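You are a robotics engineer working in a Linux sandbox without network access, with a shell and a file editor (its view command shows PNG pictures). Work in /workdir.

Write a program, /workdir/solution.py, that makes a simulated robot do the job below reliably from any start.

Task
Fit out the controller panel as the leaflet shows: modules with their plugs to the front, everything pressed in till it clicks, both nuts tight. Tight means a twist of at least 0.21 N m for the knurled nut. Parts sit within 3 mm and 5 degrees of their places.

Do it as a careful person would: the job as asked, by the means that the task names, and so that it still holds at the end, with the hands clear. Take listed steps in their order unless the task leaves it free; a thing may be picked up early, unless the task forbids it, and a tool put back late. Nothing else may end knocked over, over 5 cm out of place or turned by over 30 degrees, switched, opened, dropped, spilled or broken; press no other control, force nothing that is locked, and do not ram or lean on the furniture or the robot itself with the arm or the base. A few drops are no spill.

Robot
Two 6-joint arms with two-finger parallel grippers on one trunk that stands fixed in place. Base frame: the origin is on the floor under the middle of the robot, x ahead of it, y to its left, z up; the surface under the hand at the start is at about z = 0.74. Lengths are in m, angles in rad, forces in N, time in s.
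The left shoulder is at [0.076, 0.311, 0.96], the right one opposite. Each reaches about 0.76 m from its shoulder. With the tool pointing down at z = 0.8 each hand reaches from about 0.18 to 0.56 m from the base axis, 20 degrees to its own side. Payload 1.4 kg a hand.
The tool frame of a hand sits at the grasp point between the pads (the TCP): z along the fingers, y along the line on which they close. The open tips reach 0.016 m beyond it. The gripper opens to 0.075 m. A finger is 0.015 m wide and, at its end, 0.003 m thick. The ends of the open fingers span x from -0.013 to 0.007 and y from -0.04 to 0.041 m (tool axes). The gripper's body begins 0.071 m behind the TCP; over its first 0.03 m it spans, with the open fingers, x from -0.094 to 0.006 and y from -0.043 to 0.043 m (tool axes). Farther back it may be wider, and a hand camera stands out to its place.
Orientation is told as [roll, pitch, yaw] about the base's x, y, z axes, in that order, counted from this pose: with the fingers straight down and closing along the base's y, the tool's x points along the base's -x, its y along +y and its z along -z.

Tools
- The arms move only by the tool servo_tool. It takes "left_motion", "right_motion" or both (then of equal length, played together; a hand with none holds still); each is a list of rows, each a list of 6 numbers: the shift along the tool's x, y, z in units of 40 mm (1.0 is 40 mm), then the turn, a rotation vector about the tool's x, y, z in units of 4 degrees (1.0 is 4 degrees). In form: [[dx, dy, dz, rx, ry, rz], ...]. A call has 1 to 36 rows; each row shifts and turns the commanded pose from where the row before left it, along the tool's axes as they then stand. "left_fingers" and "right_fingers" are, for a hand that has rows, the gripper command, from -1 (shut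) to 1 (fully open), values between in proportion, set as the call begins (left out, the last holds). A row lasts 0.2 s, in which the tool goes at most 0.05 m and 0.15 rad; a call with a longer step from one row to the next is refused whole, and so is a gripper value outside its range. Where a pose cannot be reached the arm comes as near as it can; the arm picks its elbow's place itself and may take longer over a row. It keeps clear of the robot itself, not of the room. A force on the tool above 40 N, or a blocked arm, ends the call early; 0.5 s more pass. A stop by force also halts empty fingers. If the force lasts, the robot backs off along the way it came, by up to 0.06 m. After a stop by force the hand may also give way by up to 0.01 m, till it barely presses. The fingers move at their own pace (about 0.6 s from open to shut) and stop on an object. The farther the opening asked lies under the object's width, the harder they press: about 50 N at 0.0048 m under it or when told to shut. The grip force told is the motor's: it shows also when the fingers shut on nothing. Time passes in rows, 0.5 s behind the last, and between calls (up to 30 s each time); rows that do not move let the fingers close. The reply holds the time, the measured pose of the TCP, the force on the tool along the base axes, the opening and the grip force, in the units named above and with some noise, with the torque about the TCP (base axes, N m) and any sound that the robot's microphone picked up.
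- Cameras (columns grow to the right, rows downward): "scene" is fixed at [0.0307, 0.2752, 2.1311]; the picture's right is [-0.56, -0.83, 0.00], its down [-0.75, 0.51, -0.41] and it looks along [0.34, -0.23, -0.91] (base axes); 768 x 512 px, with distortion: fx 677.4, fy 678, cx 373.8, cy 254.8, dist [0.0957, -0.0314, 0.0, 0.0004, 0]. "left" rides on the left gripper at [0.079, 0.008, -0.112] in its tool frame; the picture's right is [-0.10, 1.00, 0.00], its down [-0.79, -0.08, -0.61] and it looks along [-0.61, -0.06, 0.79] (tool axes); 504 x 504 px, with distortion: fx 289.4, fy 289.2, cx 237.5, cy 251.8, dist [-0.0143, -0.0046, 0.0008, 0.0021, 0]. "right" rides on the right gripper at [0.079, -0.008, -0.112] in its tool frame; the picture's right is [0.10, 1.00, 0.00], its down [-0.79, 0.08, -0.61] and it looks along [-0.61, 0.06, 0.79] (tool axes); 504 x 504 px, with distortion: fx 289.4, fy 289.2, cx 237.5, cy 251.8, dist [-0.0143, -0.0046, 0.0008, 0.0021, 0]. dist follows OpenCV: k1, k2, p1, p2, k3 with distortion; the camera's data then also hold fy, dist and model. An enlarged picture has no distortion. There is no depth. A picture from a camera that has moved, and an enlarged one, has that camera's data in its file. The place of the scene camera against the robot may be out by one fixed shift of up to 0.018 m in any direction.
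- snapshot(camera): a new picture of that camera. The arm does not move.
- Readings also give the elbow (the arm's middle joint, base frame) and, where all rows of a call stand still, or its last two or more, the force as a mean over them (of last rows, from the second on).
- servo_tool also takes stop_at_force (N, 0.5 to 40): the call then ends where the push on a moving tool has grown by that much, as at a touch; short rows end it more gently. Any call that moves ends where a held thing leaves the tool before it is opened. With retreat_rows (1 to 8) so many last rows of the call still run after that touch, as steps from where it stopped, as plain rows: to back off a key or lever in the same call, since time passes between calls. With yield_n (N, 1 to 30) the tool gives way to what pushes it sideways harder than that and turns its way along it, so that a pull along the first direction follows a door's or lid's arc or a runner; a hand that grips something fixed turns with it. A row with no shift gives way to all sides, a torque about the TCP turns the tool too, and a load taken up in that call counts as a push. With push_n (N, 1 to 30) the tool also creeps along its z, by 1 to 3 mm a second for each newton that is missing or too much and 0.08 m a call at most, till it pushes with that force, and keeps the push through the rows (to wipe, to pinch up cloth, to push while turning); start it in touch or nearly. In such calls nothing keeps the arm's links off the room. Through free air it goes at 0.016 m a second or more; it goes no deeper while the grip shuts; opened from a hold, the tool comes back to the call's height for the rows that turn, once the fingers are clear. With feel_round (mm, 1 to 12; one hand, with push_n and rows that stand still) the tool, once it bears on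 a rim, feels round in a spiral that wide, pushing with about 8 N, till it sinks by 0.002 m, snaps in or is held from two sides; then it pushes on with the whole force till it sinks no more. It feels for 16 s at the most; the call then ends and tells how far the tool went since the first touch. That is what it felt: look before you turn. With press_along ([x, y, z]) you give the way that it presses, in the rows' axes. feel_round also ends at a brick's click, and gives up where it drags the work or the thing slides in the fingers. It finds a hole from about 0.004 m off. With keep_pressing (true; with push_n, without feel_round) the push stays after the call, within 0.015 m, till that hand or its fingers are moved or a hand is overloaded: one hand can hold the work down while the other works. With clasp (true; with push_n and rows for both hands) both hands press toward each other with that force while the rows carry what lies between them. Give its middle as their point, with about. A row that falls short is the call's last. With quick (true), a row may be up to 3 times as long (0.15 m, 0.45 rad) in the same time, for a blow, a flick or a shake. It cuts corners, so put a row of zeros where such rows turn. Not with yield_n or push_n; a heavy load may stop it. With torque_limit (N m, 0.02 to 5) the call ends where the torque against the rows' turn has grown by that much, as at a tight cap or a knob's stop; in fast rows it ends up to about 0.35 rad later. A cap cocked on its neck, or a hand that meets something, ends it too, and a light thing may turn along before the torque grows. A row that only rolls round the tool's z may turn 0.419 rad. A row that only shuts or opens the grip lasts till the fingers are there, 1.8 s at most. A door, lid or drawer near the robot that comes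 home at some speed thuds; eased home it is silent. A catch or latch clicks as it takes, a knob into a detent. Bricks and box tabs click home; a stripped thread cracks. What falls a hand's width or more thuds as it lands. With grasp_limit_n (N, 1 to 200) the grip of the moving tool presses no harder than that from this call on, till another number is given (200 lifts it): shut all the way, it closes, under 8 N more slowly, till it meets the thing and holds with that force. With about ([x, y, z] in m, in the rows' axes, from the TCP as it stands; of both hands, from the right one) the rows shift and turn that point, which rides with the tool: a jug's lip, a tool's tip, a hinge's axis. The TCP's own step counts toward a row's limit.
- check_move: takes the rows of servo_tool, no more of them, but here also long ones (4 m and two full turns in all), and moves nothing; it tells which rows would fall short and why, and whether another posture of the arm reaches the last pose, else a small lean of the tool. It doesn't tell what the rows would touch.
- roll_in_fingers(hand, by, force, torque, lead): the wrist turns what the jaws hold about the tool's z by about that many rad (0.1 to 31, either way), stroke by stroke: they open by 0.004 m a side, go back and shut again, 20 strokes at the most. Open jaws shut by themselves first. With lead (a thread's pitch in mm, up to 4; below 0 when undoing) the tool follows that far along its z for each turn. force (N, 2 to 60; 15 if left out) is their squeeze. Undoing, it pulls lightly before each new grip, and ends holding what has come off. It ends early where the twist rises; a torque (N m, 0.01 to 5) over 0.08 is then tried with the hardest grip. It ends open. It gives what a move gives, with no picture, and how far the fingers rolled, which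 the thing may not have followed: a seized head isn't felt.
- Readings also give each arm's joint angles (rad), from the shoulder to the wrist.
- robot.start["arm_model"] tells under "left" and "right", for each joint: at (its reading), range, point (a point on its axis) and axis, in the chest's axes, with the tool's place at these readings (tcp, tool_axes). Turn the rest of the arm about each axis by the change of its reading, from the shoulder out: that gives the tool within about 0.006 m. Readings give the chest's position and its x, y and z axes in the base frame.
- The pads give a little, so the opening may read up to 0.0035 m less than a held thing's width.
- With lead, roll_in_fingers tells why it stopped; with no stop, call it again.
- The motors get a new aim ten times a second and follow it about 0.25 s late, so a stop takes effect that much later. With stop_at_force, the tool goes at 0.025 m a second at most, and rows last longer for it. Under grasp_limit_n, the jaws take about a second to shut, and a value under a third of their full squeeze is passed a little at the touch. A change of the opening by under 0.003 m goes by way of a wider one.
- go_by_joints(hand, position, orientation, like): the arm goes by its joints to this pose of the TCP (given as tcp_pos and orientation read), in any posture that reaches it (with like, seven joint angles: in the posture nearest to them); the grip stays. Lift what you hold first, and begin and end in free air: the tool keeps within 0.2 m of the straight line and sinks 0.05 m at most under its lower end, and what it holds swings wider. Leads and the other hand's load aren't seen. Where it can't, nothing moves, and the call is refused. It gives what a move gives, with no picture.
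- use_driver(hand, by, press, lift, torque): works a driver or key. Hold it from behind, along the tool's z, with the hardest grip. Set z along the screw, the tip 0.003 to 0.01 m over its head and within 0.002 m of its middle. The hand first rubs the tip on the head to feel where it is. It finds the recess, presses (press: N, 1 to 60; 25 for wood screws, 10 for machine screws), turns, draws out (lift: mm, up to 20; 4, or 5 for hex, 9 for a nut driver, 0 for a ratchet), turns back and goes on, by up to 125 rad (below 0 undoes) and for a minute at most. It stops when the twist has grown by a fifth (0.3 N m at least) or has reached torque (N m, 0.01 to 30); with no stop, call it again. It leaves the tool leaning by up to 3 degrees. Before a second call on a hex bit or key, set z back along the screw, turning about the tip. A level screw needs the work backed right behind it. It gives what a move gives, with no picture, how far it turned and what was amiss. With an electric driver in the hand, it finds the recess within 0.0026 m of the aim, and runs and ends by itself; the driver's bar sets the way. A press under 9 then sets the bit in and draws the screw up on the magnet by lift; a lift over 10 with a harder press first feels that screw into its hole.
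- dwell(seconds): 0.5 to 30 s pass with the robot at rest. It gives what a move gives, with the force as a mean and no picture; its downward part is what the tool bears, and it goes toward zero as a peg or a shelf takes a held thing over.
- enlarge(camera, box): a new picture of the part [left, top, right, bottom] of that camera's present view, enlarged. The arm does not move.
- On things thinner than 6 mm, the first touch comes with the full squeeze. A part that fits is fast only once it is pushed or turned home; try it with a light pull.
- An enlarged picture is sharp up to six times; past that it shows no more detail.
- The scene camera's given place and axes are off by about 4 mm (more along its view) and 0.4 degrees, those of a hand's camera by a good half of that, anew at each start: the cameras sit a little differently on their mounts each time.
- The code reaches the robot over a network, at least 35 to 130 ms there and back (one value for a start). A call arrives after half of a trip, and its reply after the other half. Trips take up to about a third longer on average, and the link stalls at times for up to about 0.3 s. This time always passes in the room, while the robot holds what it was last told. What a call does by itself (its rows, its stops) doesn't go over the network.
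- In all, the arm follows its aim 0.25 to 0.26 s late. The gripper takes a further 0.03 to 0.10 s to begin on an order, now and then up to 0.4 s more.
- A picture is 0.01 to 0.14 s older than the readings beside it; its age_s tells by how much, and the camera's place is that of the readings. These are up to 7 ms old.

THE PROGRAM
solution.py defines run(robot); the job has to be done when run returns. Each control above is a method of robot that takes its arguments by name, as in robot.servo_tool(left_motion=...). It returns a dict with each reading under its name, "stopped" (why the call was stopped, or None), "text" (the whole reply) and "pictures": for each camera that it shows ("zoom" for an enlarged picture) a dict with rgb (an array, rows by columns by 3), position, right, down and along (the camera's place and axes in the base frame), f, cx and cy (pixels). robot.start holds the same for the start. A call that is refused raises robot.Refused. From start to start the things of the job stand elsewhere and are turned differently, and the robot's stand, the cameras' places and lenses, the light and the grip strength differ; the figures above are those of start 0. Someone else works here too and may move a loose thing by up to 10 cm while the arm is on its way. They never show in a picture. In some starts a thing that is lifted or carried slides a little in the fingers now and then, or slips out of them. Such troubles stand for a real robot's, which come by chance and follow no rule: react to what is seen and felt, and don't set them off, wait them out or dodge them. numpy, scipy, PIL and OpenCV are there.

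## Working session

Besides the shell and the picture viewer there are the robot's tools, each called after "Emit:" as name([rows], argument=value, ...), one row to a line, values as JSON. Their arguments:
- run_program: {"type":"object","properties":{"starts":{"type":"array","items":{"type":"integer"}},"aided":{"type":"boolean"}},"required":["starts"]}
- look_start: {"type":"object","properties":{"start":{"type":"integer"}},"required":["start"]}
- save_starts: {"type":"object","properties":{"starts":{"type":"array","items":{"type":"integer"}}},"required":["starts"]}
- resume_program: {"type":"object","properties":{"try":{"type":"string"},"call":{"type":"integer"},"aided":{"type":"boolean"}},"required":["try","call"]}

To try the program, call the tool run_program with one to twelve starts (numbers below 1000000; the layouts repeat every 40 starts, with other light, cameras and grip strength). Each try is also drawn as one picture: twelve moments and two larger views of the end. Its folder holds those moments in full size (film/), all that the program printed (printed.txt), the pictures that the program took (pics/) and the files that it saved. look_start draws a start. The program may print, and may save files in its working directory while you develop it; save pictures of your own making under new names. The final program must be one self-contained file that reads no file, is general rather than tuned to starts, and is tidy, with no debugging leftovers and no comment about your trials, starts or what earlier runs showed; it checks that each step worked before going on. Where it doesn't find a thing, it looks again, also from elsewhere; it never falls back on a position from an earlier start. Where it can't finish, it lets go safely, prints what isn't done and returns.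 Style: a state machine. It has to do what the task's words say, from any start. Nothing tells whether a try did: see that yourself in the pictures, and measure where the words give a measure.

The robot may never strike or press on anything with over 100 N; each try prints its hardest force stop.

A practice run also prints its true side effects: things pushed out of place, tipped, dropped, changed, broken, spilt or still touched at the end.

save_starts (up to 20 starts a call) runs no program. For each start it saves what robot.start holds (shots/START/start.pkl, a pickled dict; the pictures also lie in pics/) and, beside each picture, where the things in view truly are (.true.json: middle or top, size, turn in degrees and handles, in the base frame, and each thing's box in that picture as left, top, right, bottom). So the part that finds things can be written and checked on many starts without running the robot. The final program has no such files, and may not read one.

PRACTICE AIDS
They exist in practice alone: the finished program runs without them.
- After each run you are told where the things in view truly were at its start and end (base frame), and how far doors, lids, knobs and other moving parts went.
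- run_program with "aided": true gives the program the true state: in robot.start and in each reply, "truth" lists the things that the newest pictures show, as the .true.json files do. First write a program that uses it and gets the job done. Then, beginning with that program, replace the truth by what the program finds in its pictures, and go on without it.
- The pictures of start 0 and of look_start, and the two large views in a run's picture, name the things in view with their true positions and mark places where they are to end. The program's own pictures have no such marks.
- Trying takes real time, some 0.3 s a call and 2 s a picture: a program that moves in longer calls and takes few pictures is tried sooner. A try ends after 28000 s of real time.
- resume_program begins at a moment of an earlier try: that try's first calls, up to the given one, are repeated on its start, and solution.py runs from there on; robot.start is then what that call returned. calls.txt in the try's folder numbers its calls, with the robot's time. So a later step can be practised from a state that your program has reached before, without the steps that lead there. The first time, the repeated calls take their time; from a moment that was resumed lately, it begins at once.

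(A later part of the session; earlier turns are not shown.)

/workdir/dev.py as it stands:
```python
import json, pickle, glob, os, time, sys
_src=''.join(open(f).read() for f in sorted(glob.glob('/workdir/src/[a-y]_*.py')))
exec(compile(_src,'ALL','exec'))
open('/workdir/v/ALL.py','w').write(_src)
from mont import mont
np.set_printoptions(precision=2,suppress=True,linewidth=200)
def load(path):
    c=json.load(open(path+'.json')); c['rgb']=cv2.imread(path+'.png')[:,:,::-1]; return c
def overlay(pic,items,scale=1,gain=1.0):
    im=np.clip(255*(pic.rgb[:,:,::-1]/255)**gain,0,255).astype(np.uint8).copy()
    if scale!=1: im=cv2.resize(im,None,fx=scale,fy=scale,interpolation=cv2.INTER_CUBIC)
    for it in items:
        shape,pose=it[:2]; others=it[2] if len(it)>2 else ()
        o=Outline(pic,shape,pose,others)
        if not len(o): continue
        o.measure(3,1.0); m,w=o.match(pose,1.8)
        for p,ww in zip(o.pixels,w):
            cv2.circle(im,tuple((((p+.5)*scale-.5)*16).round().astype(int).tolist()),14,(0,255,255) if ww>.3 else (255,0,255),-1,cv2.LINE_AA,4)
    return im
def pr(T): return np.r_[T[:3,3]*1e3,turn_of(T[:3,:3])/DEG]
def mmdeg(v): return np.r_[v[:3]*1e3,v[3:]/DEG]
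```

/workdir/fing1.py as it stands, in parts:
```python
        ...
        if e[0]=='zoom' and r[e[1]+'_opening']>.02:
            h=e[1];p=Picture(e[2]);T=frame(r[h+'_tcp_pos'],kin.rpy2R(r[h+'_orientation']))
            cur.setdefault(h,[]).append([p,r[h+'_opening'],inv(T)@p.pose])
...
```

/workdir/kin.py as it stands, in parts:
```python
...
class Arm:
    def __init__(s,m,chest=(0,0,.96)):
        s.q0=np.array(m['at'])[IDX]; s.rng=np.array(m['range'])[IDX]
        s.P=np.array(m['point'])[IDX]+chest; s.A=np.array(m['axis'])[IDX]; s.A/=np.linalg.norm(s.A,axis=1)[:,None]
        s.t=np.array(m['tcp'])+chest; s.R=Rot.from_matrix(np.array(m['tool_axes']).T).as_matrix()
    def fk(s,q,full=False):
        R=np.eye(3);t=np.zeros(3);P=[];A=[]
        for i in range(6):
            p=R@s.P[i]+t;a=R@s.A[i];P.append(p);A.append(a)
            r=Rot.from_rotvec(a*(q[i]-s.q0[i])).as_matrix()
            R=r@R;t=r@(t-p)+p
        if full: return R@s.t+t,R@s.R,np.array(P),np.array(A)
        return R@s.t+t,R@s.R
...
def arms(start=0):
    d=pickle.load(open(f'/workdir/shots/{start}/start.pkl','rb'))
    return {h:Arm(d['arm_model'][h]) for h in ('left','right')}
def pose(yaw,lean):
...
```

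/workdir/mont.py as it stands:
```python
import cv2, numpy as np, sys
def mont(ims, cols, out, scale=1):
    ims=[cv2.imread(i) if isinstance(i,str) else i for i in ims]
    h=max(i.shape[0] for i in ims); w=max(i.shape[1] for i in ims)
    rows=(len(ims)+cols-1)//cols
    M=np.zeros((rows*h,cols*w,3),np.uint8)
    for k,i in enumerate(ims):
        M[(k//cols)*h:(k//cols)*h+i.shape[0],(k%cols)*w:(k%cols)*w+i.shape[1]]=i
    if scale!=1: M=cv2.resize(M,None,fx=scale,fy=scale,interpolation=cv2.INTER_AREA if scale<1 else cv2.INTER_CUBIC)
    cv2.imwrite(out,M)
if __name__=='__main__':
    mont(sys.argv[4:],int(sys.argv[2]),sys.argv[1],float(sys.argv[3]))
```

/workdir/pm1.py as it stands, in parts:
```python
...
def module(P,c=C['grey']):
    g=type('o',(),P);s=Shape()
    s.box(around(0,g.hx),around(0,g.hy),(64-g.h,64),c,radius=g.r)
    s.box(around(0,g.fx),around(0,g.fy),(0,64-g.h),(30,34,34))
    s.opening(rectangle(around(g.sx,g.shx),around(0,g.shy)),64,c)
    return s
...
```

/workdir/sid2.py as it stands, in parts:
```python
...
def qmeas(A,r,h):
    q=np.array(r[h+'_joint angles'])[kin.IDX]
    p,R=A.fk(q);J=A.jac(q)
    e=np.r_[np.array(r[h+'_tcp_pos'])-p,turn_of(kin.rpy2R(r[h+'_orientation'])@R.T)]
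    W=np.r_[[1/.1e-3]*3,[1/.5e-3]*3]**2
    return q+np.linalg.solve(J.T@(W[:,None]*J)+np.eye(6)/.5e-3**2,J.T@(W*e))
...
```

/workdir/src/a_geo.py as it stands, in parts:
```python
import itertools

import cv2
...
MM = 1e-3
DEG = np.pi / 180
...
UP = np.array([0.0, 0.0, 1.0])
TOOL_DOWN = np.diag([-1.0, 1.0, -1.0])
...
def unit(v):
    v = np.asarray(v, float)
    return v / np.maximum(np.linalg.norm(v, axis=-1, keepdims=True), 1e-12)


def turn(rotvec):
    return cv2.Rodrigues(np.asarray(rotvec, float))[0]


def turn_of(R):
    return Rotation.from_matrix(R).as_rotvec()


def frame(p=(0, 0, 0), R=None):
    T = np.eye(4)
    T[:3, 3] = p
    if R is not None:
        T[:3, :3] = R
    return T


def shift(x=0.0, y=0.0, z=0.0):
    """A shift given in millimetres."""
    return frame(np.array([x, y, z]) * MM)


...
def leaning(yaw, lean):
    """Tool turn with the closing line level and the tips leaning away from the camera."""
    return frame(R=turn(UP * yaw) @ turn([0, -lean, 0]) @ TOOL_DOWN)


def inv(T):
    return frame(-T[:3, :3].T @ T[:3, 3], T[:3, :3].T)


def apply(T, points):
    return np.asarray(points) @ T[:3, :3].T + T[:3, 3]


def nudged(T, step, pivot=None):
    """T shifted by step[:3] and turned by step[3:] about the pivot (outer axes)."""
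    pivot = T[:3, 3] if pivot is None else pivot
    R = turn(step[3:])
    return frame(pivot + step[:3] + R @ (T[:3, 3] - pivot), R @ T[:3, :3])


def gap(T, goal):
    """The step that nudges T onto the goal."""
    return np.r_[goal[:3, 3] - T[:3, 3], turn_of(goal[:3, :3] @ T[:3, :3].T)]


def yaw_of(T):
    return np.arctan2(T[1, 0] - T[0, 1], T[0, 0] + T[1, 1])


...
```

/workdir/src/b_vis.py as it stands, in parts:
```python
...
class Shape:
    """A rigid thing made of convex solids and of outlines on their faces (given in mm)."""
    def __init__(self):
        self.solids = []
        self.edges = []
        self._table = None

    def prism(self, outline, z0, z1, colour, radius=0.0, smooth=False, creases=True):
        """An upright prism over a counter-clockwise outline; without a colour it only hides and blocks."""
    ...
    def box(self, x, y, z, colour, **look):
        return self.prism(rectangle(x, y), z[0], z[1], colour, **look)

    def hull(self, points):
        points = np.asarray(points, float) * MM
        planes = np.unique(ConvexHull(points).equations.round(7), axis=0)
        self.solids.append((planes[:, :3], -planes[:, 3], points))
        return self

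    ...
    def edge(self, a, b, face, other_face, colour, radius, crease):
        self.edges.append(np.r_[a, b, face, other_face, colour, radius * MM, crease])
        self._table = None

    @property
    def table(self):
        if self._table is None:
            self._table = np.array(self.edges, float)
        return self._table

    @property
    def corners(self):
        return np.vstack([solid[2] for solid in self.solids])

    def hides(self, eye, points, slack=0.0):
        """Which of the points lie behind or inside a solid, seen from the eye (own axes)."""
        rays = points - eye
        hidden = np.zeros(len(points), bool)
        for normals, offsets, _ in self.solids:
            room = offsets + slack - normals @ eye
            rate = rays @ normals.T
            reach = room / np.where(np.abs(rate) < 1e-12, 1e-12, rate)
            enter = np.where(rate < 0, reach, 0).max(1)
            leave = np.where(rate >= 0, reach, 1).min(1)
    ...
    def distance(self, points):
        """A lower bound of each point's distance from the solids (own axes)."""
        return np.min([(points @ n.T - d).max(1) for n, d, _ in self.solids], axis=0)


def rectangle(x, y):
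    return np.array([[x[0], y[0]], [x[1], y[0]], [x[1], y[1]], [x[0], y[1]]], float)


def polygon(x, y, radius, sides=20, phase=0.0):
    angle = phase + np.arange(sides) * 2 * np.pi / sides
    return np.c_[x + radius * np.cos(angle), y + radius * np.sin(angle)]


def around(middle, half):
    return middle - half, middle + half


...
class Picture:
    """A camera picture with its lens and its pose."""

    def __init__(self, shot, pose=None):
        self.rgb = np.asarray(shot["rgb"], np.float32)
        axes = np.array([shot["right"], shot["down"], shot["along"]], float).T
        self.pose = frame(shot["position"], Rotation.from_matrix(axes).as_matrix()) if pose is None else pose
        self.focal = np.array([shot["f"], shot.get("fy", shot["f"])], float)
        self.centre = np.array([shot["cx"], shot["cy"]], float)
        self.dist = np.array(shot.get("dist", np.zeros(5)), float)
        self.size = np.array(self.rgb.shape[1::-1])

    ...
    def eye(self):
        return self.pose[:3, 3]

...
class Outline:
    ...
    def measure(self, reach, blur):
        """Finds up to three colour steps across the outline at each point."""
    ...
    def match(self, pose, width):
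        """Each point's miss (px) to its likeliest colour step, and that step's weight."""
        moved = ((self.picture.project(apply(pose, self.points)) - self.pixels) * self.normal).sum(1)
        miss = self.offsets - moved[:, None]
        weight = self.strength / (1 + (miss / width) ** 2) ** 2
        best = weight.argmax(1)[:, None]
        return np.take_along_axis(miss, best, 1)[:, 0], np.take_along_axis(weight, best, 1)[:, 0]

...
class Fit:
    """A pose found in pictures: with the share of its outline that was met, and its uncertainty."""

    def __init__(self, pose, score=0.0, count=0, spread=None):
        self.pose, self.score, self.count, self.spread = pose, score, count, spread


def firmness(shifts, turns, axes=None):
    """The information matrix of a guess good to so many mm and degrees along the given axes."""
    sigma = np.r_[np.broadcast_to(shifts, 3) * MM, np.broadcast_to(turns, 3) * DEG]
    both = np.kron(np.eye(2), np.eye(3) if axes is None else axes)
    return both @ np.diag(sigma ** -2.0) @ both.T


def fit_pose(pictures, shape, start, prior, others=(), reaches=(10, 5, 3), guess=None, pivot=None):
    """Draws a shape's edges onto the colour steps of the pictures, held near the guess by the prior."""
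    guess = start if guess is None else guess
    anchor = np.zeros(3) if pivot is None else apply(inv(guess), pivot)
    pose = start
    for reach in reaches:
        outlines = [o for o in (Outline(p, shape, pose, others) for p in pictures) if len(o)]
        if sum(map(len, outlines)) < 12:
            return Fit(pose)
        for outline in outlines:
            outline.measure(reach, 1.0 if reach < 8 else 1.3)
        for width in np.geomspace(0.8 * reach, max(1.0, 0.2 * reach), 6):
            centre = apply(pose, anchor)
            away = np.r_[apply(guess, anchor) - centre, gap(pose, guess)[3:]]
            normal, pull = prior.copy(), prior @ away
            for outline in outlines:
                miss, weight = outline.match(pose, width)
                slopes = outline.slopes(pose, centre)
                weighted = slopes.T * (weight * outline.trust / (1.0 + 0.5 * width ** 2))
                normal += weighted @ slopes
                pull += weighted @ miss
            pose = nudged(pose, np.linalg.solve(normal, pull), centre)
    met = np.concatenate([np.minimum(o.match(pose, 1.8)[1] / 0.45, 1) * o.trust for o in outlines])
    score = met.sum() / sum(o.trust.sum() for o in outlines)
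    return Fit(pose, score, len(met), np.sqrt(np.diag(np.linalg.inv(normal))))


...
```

```bash
cd /workdir; python - <<'E'
s=open('src/b_vis.py').read()
s=s.replace('''        self.edges = []
        self._table = None

    def prism''','''        self.edges = []

    def prism''')
s=s.replace('''        self.edges.append(np.r_[a, b, face, other_face, colour, radius * MM, crease])
        self._table = None

    @property
    def table(self):
        if self._table is None:
            self._table = np.array(self.edges, float)
        return self._table

    @property
    def corners(self):
        return np.vstack([solid[2] for solid in self.solids])
''','''        self.edges.append(np.r_[a, b, face, other_face, colour, radius * MM, crease])

    @functools.cached_property
    def table(self):
        return np.array(self.edges, float)

    @functools.cached_property
    def corners(self):
        return np.vstack([solid[2] for solid in self.solids])

    @functools.cached_property
    def skin(self):
        """Points along the edges of the solids, about 7 mm apart."""
        points = []
        for normals, offsets, corners in self.solids:
            touching = (np.abs(corners @ normals.T - offsets) < 1e-6).astype(int)
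            for i, j in np.argwhere(np.triu(touching @ touching.T >= 2, 1)):
                count = 2 + int(np.linalg.norm(corners[i] - corners[j]) / (7 * MM))
                points.append(np.linspace(corners[i], corners[j], count))
        points = np.vstack(points)
        return points[np.unique((points / (2.5 * MM)).round(), axis=0, return_index=True)[1]]
''')
s=s.replace('''        """A lower bound of each point's distance from the solids (own axes)."""
        return np.min([(points @ n.T - d).max(1) for n, d, _ in self.solids], axis=0)
''','''        """A lower bound of each point's distance from the solids (own axes)."""
        return np.min([(points @ n.T - d).max(-1) for n, d, _ in self.solids], axis=0)
''')
s=s.replace('''def rectangle(x, y):''','''def room_between(shape, pose, other, other_pose, enough=25 * MM):
    """The gap between two shapes, as far as it is under enough; below 0 where they overlap."""
    least = enough
    relative = inv(other_pose) @ pose
    for moved, still, T in ((shape, other, relative), (other, shape, inv(relative))):
        low, high = still.corners.min(0) - enough, still.corners.max(0) + enough
        corners = apply(T, moved.corners)
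        if (corners.max(0) < low).any() or (corners.min(0) > high).any():
            return least
        points = apply(T, moved.skin)
        points = points[((points > low) & (points < high)).all(1)]
        if len(points):
            least = min(least, still.distance(points).min())
    return least


def rectangle(x, y):''')
s=s.replace('''    def __init__(self, pose, score=0.0, count=0, spread=None):
        self.pose, self.score, self.count, self.spread = pose, score, count, spread
''','''    def __init__(self, pose, score=0.0, count=0, doubt=None):
        self.pose, self.score, self.count, self.doubt = pose, score, count, doubt
''')
s=s.replace('''def firmness(shifts, turns, axes=None):
    """The information matrix of a guess good to so many mm and degrees along the given axes."""
    sigma = np.r_[np.broadcast_to(shifts, 3) * MM, np.broadcast_to(turns, 3) * DEG]
    both = np.kron(np.eye(2), np.eye(3) if axes is None else axes)
    return both @ np.diag(sigma ** -2.0) @ both.T


def fit_pose(pictures, shape, start, prior, others=(), reaches=(10, 5, 3), guess=None, pivot=None):
    """Draws a shape's edges onto the colour steps of the pictures, held near the guess by the prior."""
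''','''def doubt_of(shifts, turns, axes=None):
    """The covariance of a pose that is good to so many mm and degrees along the given axes."""
    sigma = np.r_[np.broadcast_to(shifts, 3) * MM, np.broadcast_to(turns, 3) * DEG]
    both = np.kron(np.eye(2), np.eye(3) if axes is None else axes)
    return both @ np.diag(sigma ** 2) @ both.T


def fit_pose(pictures, shape, start, doubt, others=(), reaches=(10, 5, 3), guess=None, pivot=None):
    """Draws a shape's edges onto the colour steps of the pictures, held near a guess with this doubt."""
    prior = np.linalg.inv(doubt)
''')
s=s.replace("return Fit(pose, score, len(met), np.sqrt(np.diag(np.linalg.inv(normal))))","return Fit(pose, score, len(met), np.linalg.inv(normal))")
s=s.replace('''        for outline in outlines:
            outline.measure(reach, 1.0 if reach < 8 else 1.3)
''','''        for outline in outlines:
            outline.measure(round(reach * outline.picture.grain), 1.0 if reach < 8 else 1.3)
''')
s=s.replace("miss, weight = outline.match(pose, width)\n","miss, weight = outline.match(pose, width * outline.picture.grain)\n")
s=s.replace("weighted = slopes.T * (weight * outline.trust / (1.0 + 0.5 * width ** 2))","weighted = slopes.T * (weight * outline.trust / (1.0 + 0.5 * width ** 2) / outline.picture.grain)")
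s=s.replace("np.minimum(o.match(pose, 1.8)[1] / 0.45, 1)","np.minimum(o.match(pose, 1.8 * o.picture.grain)[1] / 0.45, 1)")
s=s.replace('''    def __init__(self, shot, pose=None):
        self.rgb = np.asarray(shot["rgb"], np.float32)
''','''    def __init__(self, shot, pose=None, grain=1.0):
        self.rgb = np.asarray(shot["rgb"], np.float32)
        self.grain = grain
''')
s=s.replace('"""A camera picture with its lens and its pose."""','"""A camera picture with its lens and its pose; a coarser grain widens the search for edges in it."""')
open('src/b_vis.py','w').write(s)
s=open('src/a_geo.py').read()
s=s.replace("import itertools\n","import functools\nimport itertools\n")
s=s.replace('''def yaw_of(T):''','''def between(T, goal, share):
    return nudged(T, gap(T, goal) * share)


def raised(T, height):
    return frame(UP * height) @ T


def yaw_of(T):''')
open('src/a_geo.py','w').write(s)
s=open('dev.py').read()
s+='''def firmness(*a): return np.linalg.inv(doubt_of(*a))
'''
open('dev.py','w').write(s)
E
cat > src/c_parts.py <<'E'


# ---------------------------------------------------------------- the things of the job (mm)

PAINT = {
    "grey": (115, 122, 128), "white": (215, 218, 218), "yellow": (200, 175, 40), "blue": (45, 90, 185),
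    "red": (175, 50, 48), "orange": (220, 125, 45), "teal": (40, 150, 158), "green": (60, 155, 72),
    "black": (46, 47, 50), "socket": (75, 72, 72), "plate": (185, 180, 165), "steel": (155, 158, 155),
    "brass": (182, 143, 47), "paper": (215, 215, 210),
}

# The panel's frame lies in the middle of its plate, on the table, with x pointing away from the robot.
BAYS = [(43.5, 62.3 - 31.15 * i, 16.0) for i in range(5)]
RELAY_SOCKETS = [(-46.6, 96.2 - 30.0 * i, 19.4) for i in range(4)]
FUSE_HOLDERS = [(-46.6, -72.0 - 25.9 * i, 21.4) for i in range(3)]
STUDS = [(-46.6, 128.0), (-46.6, -26.0)]
STUD_SHOULDER = 54.1
STUD_TOP = 78.0


def panel_shape():
    shape = Shape().box(around(1, 84), around(0, 154), (0, 3), PAINT["plate"], creases=False)
    shape.box((7.4, 79.2), around(0, 83.8), (3, BAYS[0][2]), PAINT["black"])
    for x, y, z in BAYS:
        shape.opening(rectangle(around(x, 23.1), around(y, 11.25)), z, PAINT["black"])
    for x, y, z in RELAY_SOCKETS:
        shape.box(around(x, 22.9), around(y, 12.9), (3, z), PAINT["socket"])
        for side in (-1, 1):
            shape.opening(rectangle(around(x, 9.05), around(y + side * 6.5, 1.12)), z, PAINT["socket"])
    for x, y, z in FUSE_HOLDERS:
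        shape.box(around(x, 19.8), around(y, 7.9), (3, z), PAINT["black"])
        for side in (-1, 1):
            shape.opening(rectangle(around(x + side * 7.95, 4.2), around(y, 0.92)), z, PAINT["black"])
    for side in (-1, 1):
        shape.box((21.1, 65.1), sorted((side * 101.0, side * 125.4)), (3, 29.5), PAINT["steel"])
        shape.box((21.1, 65.1), sorted((side * 125.4, side * 137.6)), (3, 29.5), PAINT["blue"])
    for x, y in STUDS:
        shape.prism(polygon(x, y, 7, 6), 3, STUD_SHOULDER, PAINT["steel"])
        shape.prism(polygon(x, y, 4, 16), STUD_SHOULDER, STUD_TOP, PAINT["steel"], smooth=True, creases=False)
    return shape


def module_shape(paint):
    shape = Shape().box(around(0, 28), around(0, 14), (10, 64), paint, radius=0.2)
    shape.box(around(0, 22.9), around(0, 11), (0, 10), PAINT["black"])
    return shape.opening(rectangle(around(-12, 9.25), around(0, 6.3)), 64, paint)


def plug_shape(paint):
    shape = Shape().box(around(0, 12), around(0, 9), (7, 22), paint, radius=0.6)
    return shape.box(around(0, 9), around(0, 6), (0, 7), None)


def relay_shape(paint):
    shape = Shape().box(around(0, 13.8), around(0, 10.8), (10.5, 39.5), paint, radius=1.5)
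    shape.box(around(0, 14), around(0, 11), (7.5, 10.5), PAINT["black"])
    for side in (-1, 1):
        shape.box(around(0, 8.7), around(side * 6.5, 0.8), (0, 7.5), None)
    return shape


def fuse_shape(paint):
    shape = Shape().box(around(0, 14.5), around(0, 4.5), (11, 32), paint, radius=0.9)
    for side in (-1, 1):
        shape.box(around(side * 7.95, 3.9), around(0, 0.6), (0, 11), None)
    return shape


class Kind:
    """A sort of part: its shape, whose frame lies under its middle, its size and the length of its foot."""

    def __init__(self, name, make, size, foot=0.0):
        self.name, self.make, self.size, self.foot = name, make, np.array(size, float), foot


MODULE = Kind("module", module_shape, (56, 28, 64), 10)
PLUG = Kind("plug", plug_shape, (24, 18, 22), 7)
RELAY = Kind("relay", relay_shape, (28, 21.6, 39.5), 7.5)
FUSE = Kind("fuse", fuse_shape, (29, 9, 32), 11)


class Thing:
    """Something on the table, with its pose and the doubt about that pose as far as they are known."""

    def __init__(self, name, shape):
        self.name, self.shape = name, shape
        self.pose = self.doubt = None

    def lies(self, pose, doubt):
        self.pose, self.doubt = pose, doubt
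        return self


class Part(Thing):
    """A part to be fitted, with the thing that it goes into and its seat in that thing's frame."""

    def __init__(self, kind, colour, host, x, y, rim):
        super().__init__(f"{colour} {kind.name}", kind.make(PAINT[colour]))
        self.kind, self.colour, self.host = kind, colour, host
        self.seat = shift(x, y, rim - kind.foot)
        self.done = False

    @property
    def goal(self):
        return self.host.pose @ self.seat


def parts_list(panel):
    """The parts in the leaflet's order."""
    modules = [Part(MODULE, colour, panel, *bay)
               for colour, bay in zip(("grey", "white", "yellow", "blue", "red"), BAYS)]
    plugs = [Part(PLUG, module.colour, module, -12, 0, MODULE.size[2]) for module in modules]
    relays = [Part(RELAY, colour, panel, *socket)
              for colour, socket in zip(("orange", "teal", "teal", "orange"), RELAY_SOCKETS)]
    fuses = [Part(FUSE, colour, panel, *holder) for colour, holder in zip(("yellow", "green", "red"), FUSE_HOLDERS)]
    return modules + plugs + relays + fuses


# ---------------------------------------------------------------- the gripper (mm, in the tool's frame)

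FINGER_TIP = np.array([7.0, 0.0, 16.0])


@functools.lru_cache(maxsize=None)
def gripper_shape(opening):
    """The gripper and its camera, at an opening in whole millimetres."""
    shape = Shape()
    knee = [(7.2, 0, -11.3), (7.2, 7.5, -11.3), (-24, 0, -11.3), (-24, 7.5, -11.3)]
    tip = [(7, 0, 16), (7, 2.9, 16), (-3.8, 0, 16), (-3.8, 2.9, 16), (-15, 0, 3.7), (-15, 5, 3.7)]
    root = [(7.2, 0, -66), (7.2, 26, -66), (7.2, 26, -55), (-42, 0, -40), (-75, 0, -66), (-75, 26, -66)]
    for side, piece in itertools.product((-1, 1), (tip + knee, knee + root)):
        shape.hull([(x, side * (y + opening / 2), z) for x, y, z in piece])
    shape.box((-94, 8), around(0, 45), (-101, -64), None)
    shape.box((-80, -8), around(0, 36), (-190, -101), None)
    shape.box((-8, 70), around(0, 12), (-135, -105), None)
    cube = np.array(list(itertools.product((-14, 14), (-22, 22), (-26, 2))))
    return shape.hull(cube @ turn([0, -37.6 * DEG, 0]).T + (79, 0, -112))


def finger_edges(opening):
    """Those edges of the two fingers that the hand's camera sees."""
    shape = Shape()
    outline = np.array([(-41.6, 0, -40), (-14.9, 0, 3.7), (-3.75, 0, 15.8), (7, 0, 16), (7, 2.84, 16),
                        (7.2, 7.5, -11.3), (7.2, 25.7, -55)]) * MM
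    for side in (-1, 1):
        line = (outline + (0, opening / 2, 0)) * (1, side, 1)
        for i, ends in enumerate(zip(line, line[1:])):
            face = (0, -side, 0) if i < 3 else (1, 0, 0)
            shape.edge(*ends[::-side], face, face, PAINT["black"], 0, True)
    return shape
E
cat > src/d_arm.py <<'E'


# ---------------------------------------------------------------- the arms

JOINTS = [0, 1, 3, 4, 5, 6]
STIFFNESS = np.array([80.0, 80.0, 80.0, 10.0, 10.0, 10.0])
FULL_OPENING = 75.0


class Chain:
    """The kinematics of one arm, for one posture or for many at a time."""

    def __init__(self, model, chest):
        self.zero = np.array(model["at"])[JOINTS]
        self.low, self.high = np.array(model["range"])[JOINTS].T
        self.points = apply(chest, np.array(model["point"])[JOINTS])
        self.axes = unit(np.array(model["axis"])[JOINTS] @ chest[:3, :3].T)
        self.tool = chest @ frame(model["tcp"], Rotation.from_matrix(np.transpose(model["tool_axes"])).as_matrix())
        self.twists = np.zeros((6, 4, 4))
        self.twists[:, :3, :3] = np.cross(np.eye(3), self.axes[:, None, :])
        self.twists[:, :3, 3] = np.cross(self.points, self.axes)

    def forward(self, q):
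        """The tool's pose, a point on each joint's axis, and these axes."""
        angles = (q - self.zero)[..., None, None]
        steps = np.eye(4) + np.sin(angles) * self.twists + (1 - np.cos(angles)) * (self.twists @ self.twists)
        T = np.broadcast_to(np.eye(4), steps.shape[:-3] + (4, 4))
        points, axes = [], []
        for i in range(6):
            points.append(T[..., :3, :3] @ self.points[i] + T[..., :3, 3])
            axes.append(T[..., :3, :3] @ self.axes[i])
            T = T @ steps[..., i, :, :]
        return T @ self.tool, np.stack(points, -2), np.stack(axes, -2)

    def pose(self, q):
        return self.forward(q)[0]

    def jacobian(self, q, point):
        _, points, axes = self.forward(q)
        return np.c_[np.cross(axes, point - points), axes].T

    def inverse(self, goals, q):
        """The postures nearest to the goals, and by how much they miss."""
        q = np.broadcast_to(q, goals.shape[:-2] + (6,)).copy()
        for _ in range(40):
            T, points, axes = self.forward(q)
            twist = Rotation.from_matrix(goals[..., :3, :3] @ np.swapaxes(T[..., :3, :3], -1, -2)).as_rotvec()
            miss = np.concatenate([goals[..., :3, 3] - T[..., :3, 3], 0.2 * twist], -1)
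            if np.abs(miss).max() < 2e-6:
                break
            columns = np.concatenate([np.cross(axes, T[..., None, :3, 3] - points), 0.2 * axes], -1)
            normal = columns @ np.swapaxes(columns, -1, -2) + 1e-4 * np.eye(6)
            step = np.linalg.solve(normal, columns @ miss[..., None])[..., 0]
            q = np.clip(q + step / np.maximum(1, np.abs(step).max(-1, keepdims=True) / 0.35), self.low, self.high)
        return q, np.linalg.norm(miss, axis=-1)

    def slack(self, q):
        """How far (rad) a posture is from the joints' ends and from a straight elbow."""
        _, points, _ = self.forward(q)
        upper, lower = (unit(points[..., i + 1, :] - points[..., i, :]) for i in (1, 2))
        bend = np.arccos(np.clip((upper * lower).sum(-1), -1, 1)) * np.sign(upper[..., 2] - lower[..., 2])
        return np.minimum(np.minimum(q - self.low, self.high - q).min(-1), (bend - 0.3) / 2)

    def levers(self, q):
        """How hard the arm's weight bears on each joint, in rough measure."""
        _, points, axes = self.forward(q)
        masses = np.stack([points[..., 2, :], points[..., 3, :], self.pose(q)[..., :3, 3]], -2)
        weights = np.array([[0, 0, 0], [1, 1.6, 0.5], [0, 1.6, 0.5], [0, 0, 2], [0, 0, 2], [0, 0, 2]])
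        arms = masses[..., None, :, :] - points[..., :, None, :]
        return (np.cross(axes[..., :, None, :], arms)[..., 2] * weights).sum(-1)


class Arm:
    """Drives one arm through its soft, sticky joints and tracks how far it truly lies from its readings."""

    def __init__(self, robot, side):
        self.robot, self.side = robot, side
        start = robot.start
        self.chain = Chain(start["arm_model"][side], frame(start["chest position"]))
        self.q = self.chain.zero
        self.sense = np.zeros(6)
        self.take(start)
        self.aim = self.q.copy()
        # For each joint: how far it rests from its aim, and how far it trails that aim when it moves.
        self.lag = np.c_[np.zeros(6), [5, 16, 13, 12, 8, 7]] * 1e-3
        self.lag_doubt = np.array([np.diag([8e-3, 0.4 * width]) ** 2 for width in self.lag[:, 1]])
        # The errors of the readings: each joint's offset, play and sag, then a shift of the whole arm.
        self.errors = np.zeros(21)
        self.doubt = np.diag(np.r_[[20, 25, 25, 50, 50, 50], [3, 1, 1, 2, 3, 3], [0, 15, 15, 30, 20, 0],
                                   [12, 12, 4]] * 1e-3) ** 2

    def take(self, reply):
        """Notes the readings of a reply."""
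        self.reply = reply
        turned = Rotation.from_euler("xyz", self.reading("orientation")).as_matrix()
        q, _ = self.chain.inverse(frame(self.reading("tcp_pos"), turned @ TOOL_DOWN),
                                  self.reading("joint angles")[JOINTS])
        self.sense = np.clip(self.sense + (q - self.q) / 2.5e-3, -1, 1)
        self.q = q

    def reading(self, name):
        return np.array(self.reply[f"{self.side}_{name}"], float)

    @property
    def opening(self):
        return float(self.reading("opening")) / MM

    def offsets(self, q, sense):
        offset, play, sag = self.errors[:18].reshape(3, 6)
        return offset + play * sense + sag * self.chain.levers(q)

    def pose_at(self, q, sense):
        return frame(self.errors[18:]) @ self.chain.pose(q + self.offsets(q, sense))

    @property
    def pose(self):
        """Where the tool truly is."""
        return self.pose_at(self.q, self.sense)

    def solve(self, goals, sense=0.0, near=None):
        """The readings at which the tool would truly be at the goals, and how easily it gets there."""
        near = self.q if near is None else near
        true, miss = self.chain.inverse(frame(-self.errors[18:]) @ goals, near + self.offsets(near, sense))
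        q = true - self.offsets(true - self.offsets(true, sense), sense)
        return q, np.where(miss < 0.5 * MM, self.chain.slack(q), -1.0)

    def sensitivity(self, point):
        """How the errors move what the hand carries at this point."""
        jacobian = self.chain.jacobian(self.q + self.offsets(self.q, self.sense), point - self.errors[18:])
        return np.hstack([jacobian, jacobian * self.sense, jacobian * self.chain.levers(self.q), np.eye(6, 3)])

    def doubt_at(self, point):
        slopes = self.sensitivity(point)
        return slopes @ self.doubt @ slopes.T

    def correct(self, thing, fit, point):
        """Shares the gap between where a thing was expected and where it was seen between arm and thing."""
        seen = inv(self.pose) @ fit.pose
        own = apply(inv(thing.pose), point)
        slopes = self.sensitivity(point)
        before = slopes @ self.doubt @ slopes.T + thing.doubt
        gain = self.doubt @ slopes.T @ np.linalg.inv(before)
        left = thing.doubt @ np.linalg.inv(before)
        miss = np.r_[apply(fit.pose, own) - point, gap(thing.pose, fit.pose)[3:]]
        thing.pose = nudged(thing.pose, left @ miss, point) if thing.loose else thing.pose
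        for _ in range(3):
            now = self.pose @ seen
            self.errors -= gain @ np.r_[apply(now, own) - apply(thing.pose, own), gap(thing.pose, now)[3:]]
        self.doubt = self.doubt - gain @ (before - fit.doubt) @ gain.T
        if thing.loose:
            thing.pose = self.pose @ seen
            thing.doubt = thing.doubt - left @ (before - fit.doubt) @ left.T

    def bend(self, q, force, point, torque=(0, 0, 0)):
        """How far the aim must lie beyond a posture for the tool to push with this force at a point."""
        return self.chain.jacobian(q, point).T @ np.r_[force, torque] / STIFFNESS

    def aims_for(self, postures):
        """Aims that lead the joints through the postures, each ahead by its joint's friction."""
        rest, width = self.lag.T
        lead = np.clip((self.aim - self.q - rest) / width, -1, 1)
        aims, last = [], self.q
        for q in postures:
            lead = np.clip(lead + (q - last) / 0.8e-3, -1, 1)
            aims.append(q + rest + width * lead)
            last = q
        return np.array(aims)

    def send(self, aims, opening=None, still=0, **options):
        """Plays the aims, one a row, in as few calls as may be."""
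        rows, at = [], self.chain.pose(self.aim)
        for goal in self.chain.pose(np.reshape(aims, (-1, 6))):
            step = gap(at, goal)
            pieces = 1 + int(max(np.linalg.norm(step[:3]) / 0.048, np.linalg.norm(step[3:]) / 0.145))
            for piece in [between(at, goal, (i + 1) / pieces) for i in range(pieces)]:
                local = inv(at) @ piece
                rows.append(np.r_[local[:3, 3] / 0.04, turn_of(local[:3, :3]) / (4 * DEG)].tolist())
                at = piece
        rows += [[0.0] * 6] * still
        if opening is not None:
            options[f"{self.side}_fingers"] = float(np.clip(2 * opening / FULL_OPENING - 1, -1, 1))
        before = self.q
        for first in range(0, len(rows), 36):
            self.take(self.robot.servo_tool(**{f"{self.side}_motion": rows[first:first + 36]}, **options))
            if self.reply["stopped"]:
                break
        self.aim = self.q + self.lag[:, 0] if self.reply["stopped"] else np.reshape(aims, (-1, 6))[-1]
        travel = np.abs(self.q - before).sum()
        self.doubt[:6, :6] += np.diag([1, 1, 1, 2, 2, 2]) ** 2 * (0.6e-3 ** 2 + 2e-3 ** 2 * travel)
        self.doubt[18:, 18:] += np.eye(3) * (0.1e-3 ** 2 + 0.6e-3 ** 2 * travel)
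        self.lag_doubt[:, 0, 0] += 0.5e-3 ** 2 + 4e-3 ** 2 * travel

    def glide(self, poses, speed=1.0, opening=None, still=0):
        """Moves through free air along the poses, easing in and out, and learns how the joints trail."""
        poses = [self.pose] + list(poses)
        fine = [self.pose]
        for a, b in zip(poses, poses[1:]):
            step = gap(a, b)
            pieces = 1 + int(max(np.linalg.norm(step[:3]) / 0.02, np.linalg.norm(step[3:]) / 0.1))
            fine += [between(a, b, (i + 1) / pieces) for i in range(pieces)]
        path, _ = self.solve(np.array(fine), self.sense)
        heading = np.clip(self.sense + (path[-1] - path[max(-3, -len(path))]) / 2.5e-3, -1, 1)
        path += np.linspace(0, 1, len(path))[:, None] * (self.offsets(self.q, self.sense) - self.offsets(self.q, heading))
        steps = np.array([gap(a, b) for a, b in zip(fine, fine[1:])])
        effort = np.maximum(np.linalg.norm(steps[:, :3], axis=1) / 0.04, np.linalg.norm(steps[:, 3:], axis=1) / 0.12)
        marks = np.r_[0, np.cumsum(effort + 1e-9)]
        count = int(np.ceil(marks[-1] / speed + 2 * min(1.0, 4 * marks[-1]) + 0.5))
        pace = np.minimum(np.minimum(np.arange(count) + 0.7, count - 0.6 - np.arange(count)), 2.0)
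        at = np.cumsum(pace) / pace.sum() * marks[-1]
        postures = np.transpose([np.interp(at, marks, joint) for joint in path.T])
        tail = postures[-1] - np.vstack([self.q, postures])[max(-4, -count - 1)]
        self.send(self.aims_for(postures), opening, still)
        if not self.reply["stopped"]:
            self.learn_lag(tail)

    def learn_lag(self, tail):
        for joint in np.flatnonzero(np.abs(tail) > 6e-3):
            row = np.array([1.0, np.sign(tail[joint])])
            doubt = self.lag_doubt[joint]
            gain = doubt @ row / (row @ doubt @ row + 2.5e-3 ** 2)
            self.lag[joint] += gain * np.clip(self.aim[joint] - self.q[joint] - row @ self.lag[joint], -0.02, 0.02)
            self.lag[joint, 1] = max(self.lag[joint, 1], 2e-3)
            self.lag_doubt[joint] = doubt - np.outer(gain, row @ doubt)
E
python - <<'E'
s=open('/workdir/src/c_parts.py').read()
s=s.replace('''    def __init__(self, name, shape):
        self.name, self.shape = name, shape
''','''    def __init__(self, name, shape, loose=True):
        self.name, self.shape, self.loose = name, shape, loose
''')
open('/workdir/src/c_parts.py','w').write(s)
E
cat > t1.py <<'E'
from dev import *
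import kin
d=pickle.load(open('shots/0/start.pkl','rb'))
class R: start=d
a=Arm(R,'left');b=Arm(R,'right')
print(pr(a.pose),a.q,a.chain.zero)
K=kin.arms()['left'];q=a.q+.3;print(K.fk(q)[0],a.chain.pose(q)[:3,3])
t=time.time();G=np.array([frame([.618,y,.81])@leaning(0,l*DEG) for y in (.09,.03,-.035) for l in range(25,65,5)]);q,s=a.solve(G);print(s.reshape(3,-1),time.time()-t)
q,s=b.solve(G);print(s.reshape(3,-1))
G=np.array([frame([.528,y,.79])@leaning(0,l*DEG) for y in (.123,.093,.063,.033,-.045,-.1) for l in range(15,65,5)]);q,s=b.solve(G);print(s.reshape(6,-1))
print(a.chain.levers(a.q));g=gripper_shape(40);print(len(g.skin),len(panel_shape().skin))
P=panel_shape();t=time.time();print(room_between(g,G[0],P,frame([.575,.027,.74])),time.time()-t);t=time.time();print(room_between(g,G[5],P,frame([.575,.027,.74])),time.time()-t)
E
python t1.py
```

```text
[ 259.6   469.    984.6     0.81 -179.88   -0.99] [-0.6   0.09  1.71  1.33  1.58 -0.59] [-0.6   0.09  1.72  1.33  1.58 -0.59]
[0.16 0.4  0.95] [0.16 0.4  0.95]
[[-1.    0.05  0.19  0.29  0.36  0.43  0.48  0.53]
 [-1.   -1.   -0.05  0.13  0.24  0.32  0.38  0.43]
 [-1.   -1.   -1.   -1.   -0.07  0.11  0.21  0.28]] 0.010929584503173828
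[[-1.   -1.   -1.   -1.   -1.   -1.   -1.    0.04]
 [-1.   -1.   -1.   -1.   -0.02  0.13  0.22  0.29]
 [-1.   -1.   -0.01  0.15  0.25  0.33  0.39  0.44]]
[[-1.   -1.   -1.   -1.   -1.   -1.    0.    0.13  0.21  0.27]
 [-1.   -1.   -1.   -1.   -0.15  0.09  0.19  0.26  0.32  0.37]
 [-1.   -1.   -1.   -0.02  0.13  0.23  0.3   0.36  0.41  0.45]
 [-1.   -1.    0.02  0.16  0.25  0.32  0.39  0.44  0.49  0.53]
 [ 0.09  0.21  0.3   0.38  0.45  0.5   0.55  0.6   0.64  0.68]
 [ 0.24  0.33  0.41  0.48  0.54  0.59  0.64  0.68  0.72  0.76]]
[ 0.   -0.58 -0.51  0.07  0.05 -0.  ]
646 1146
-0.005511709700698449 0.005762815475463867
-0.0034970086596006235 0.0006191730499267578
```

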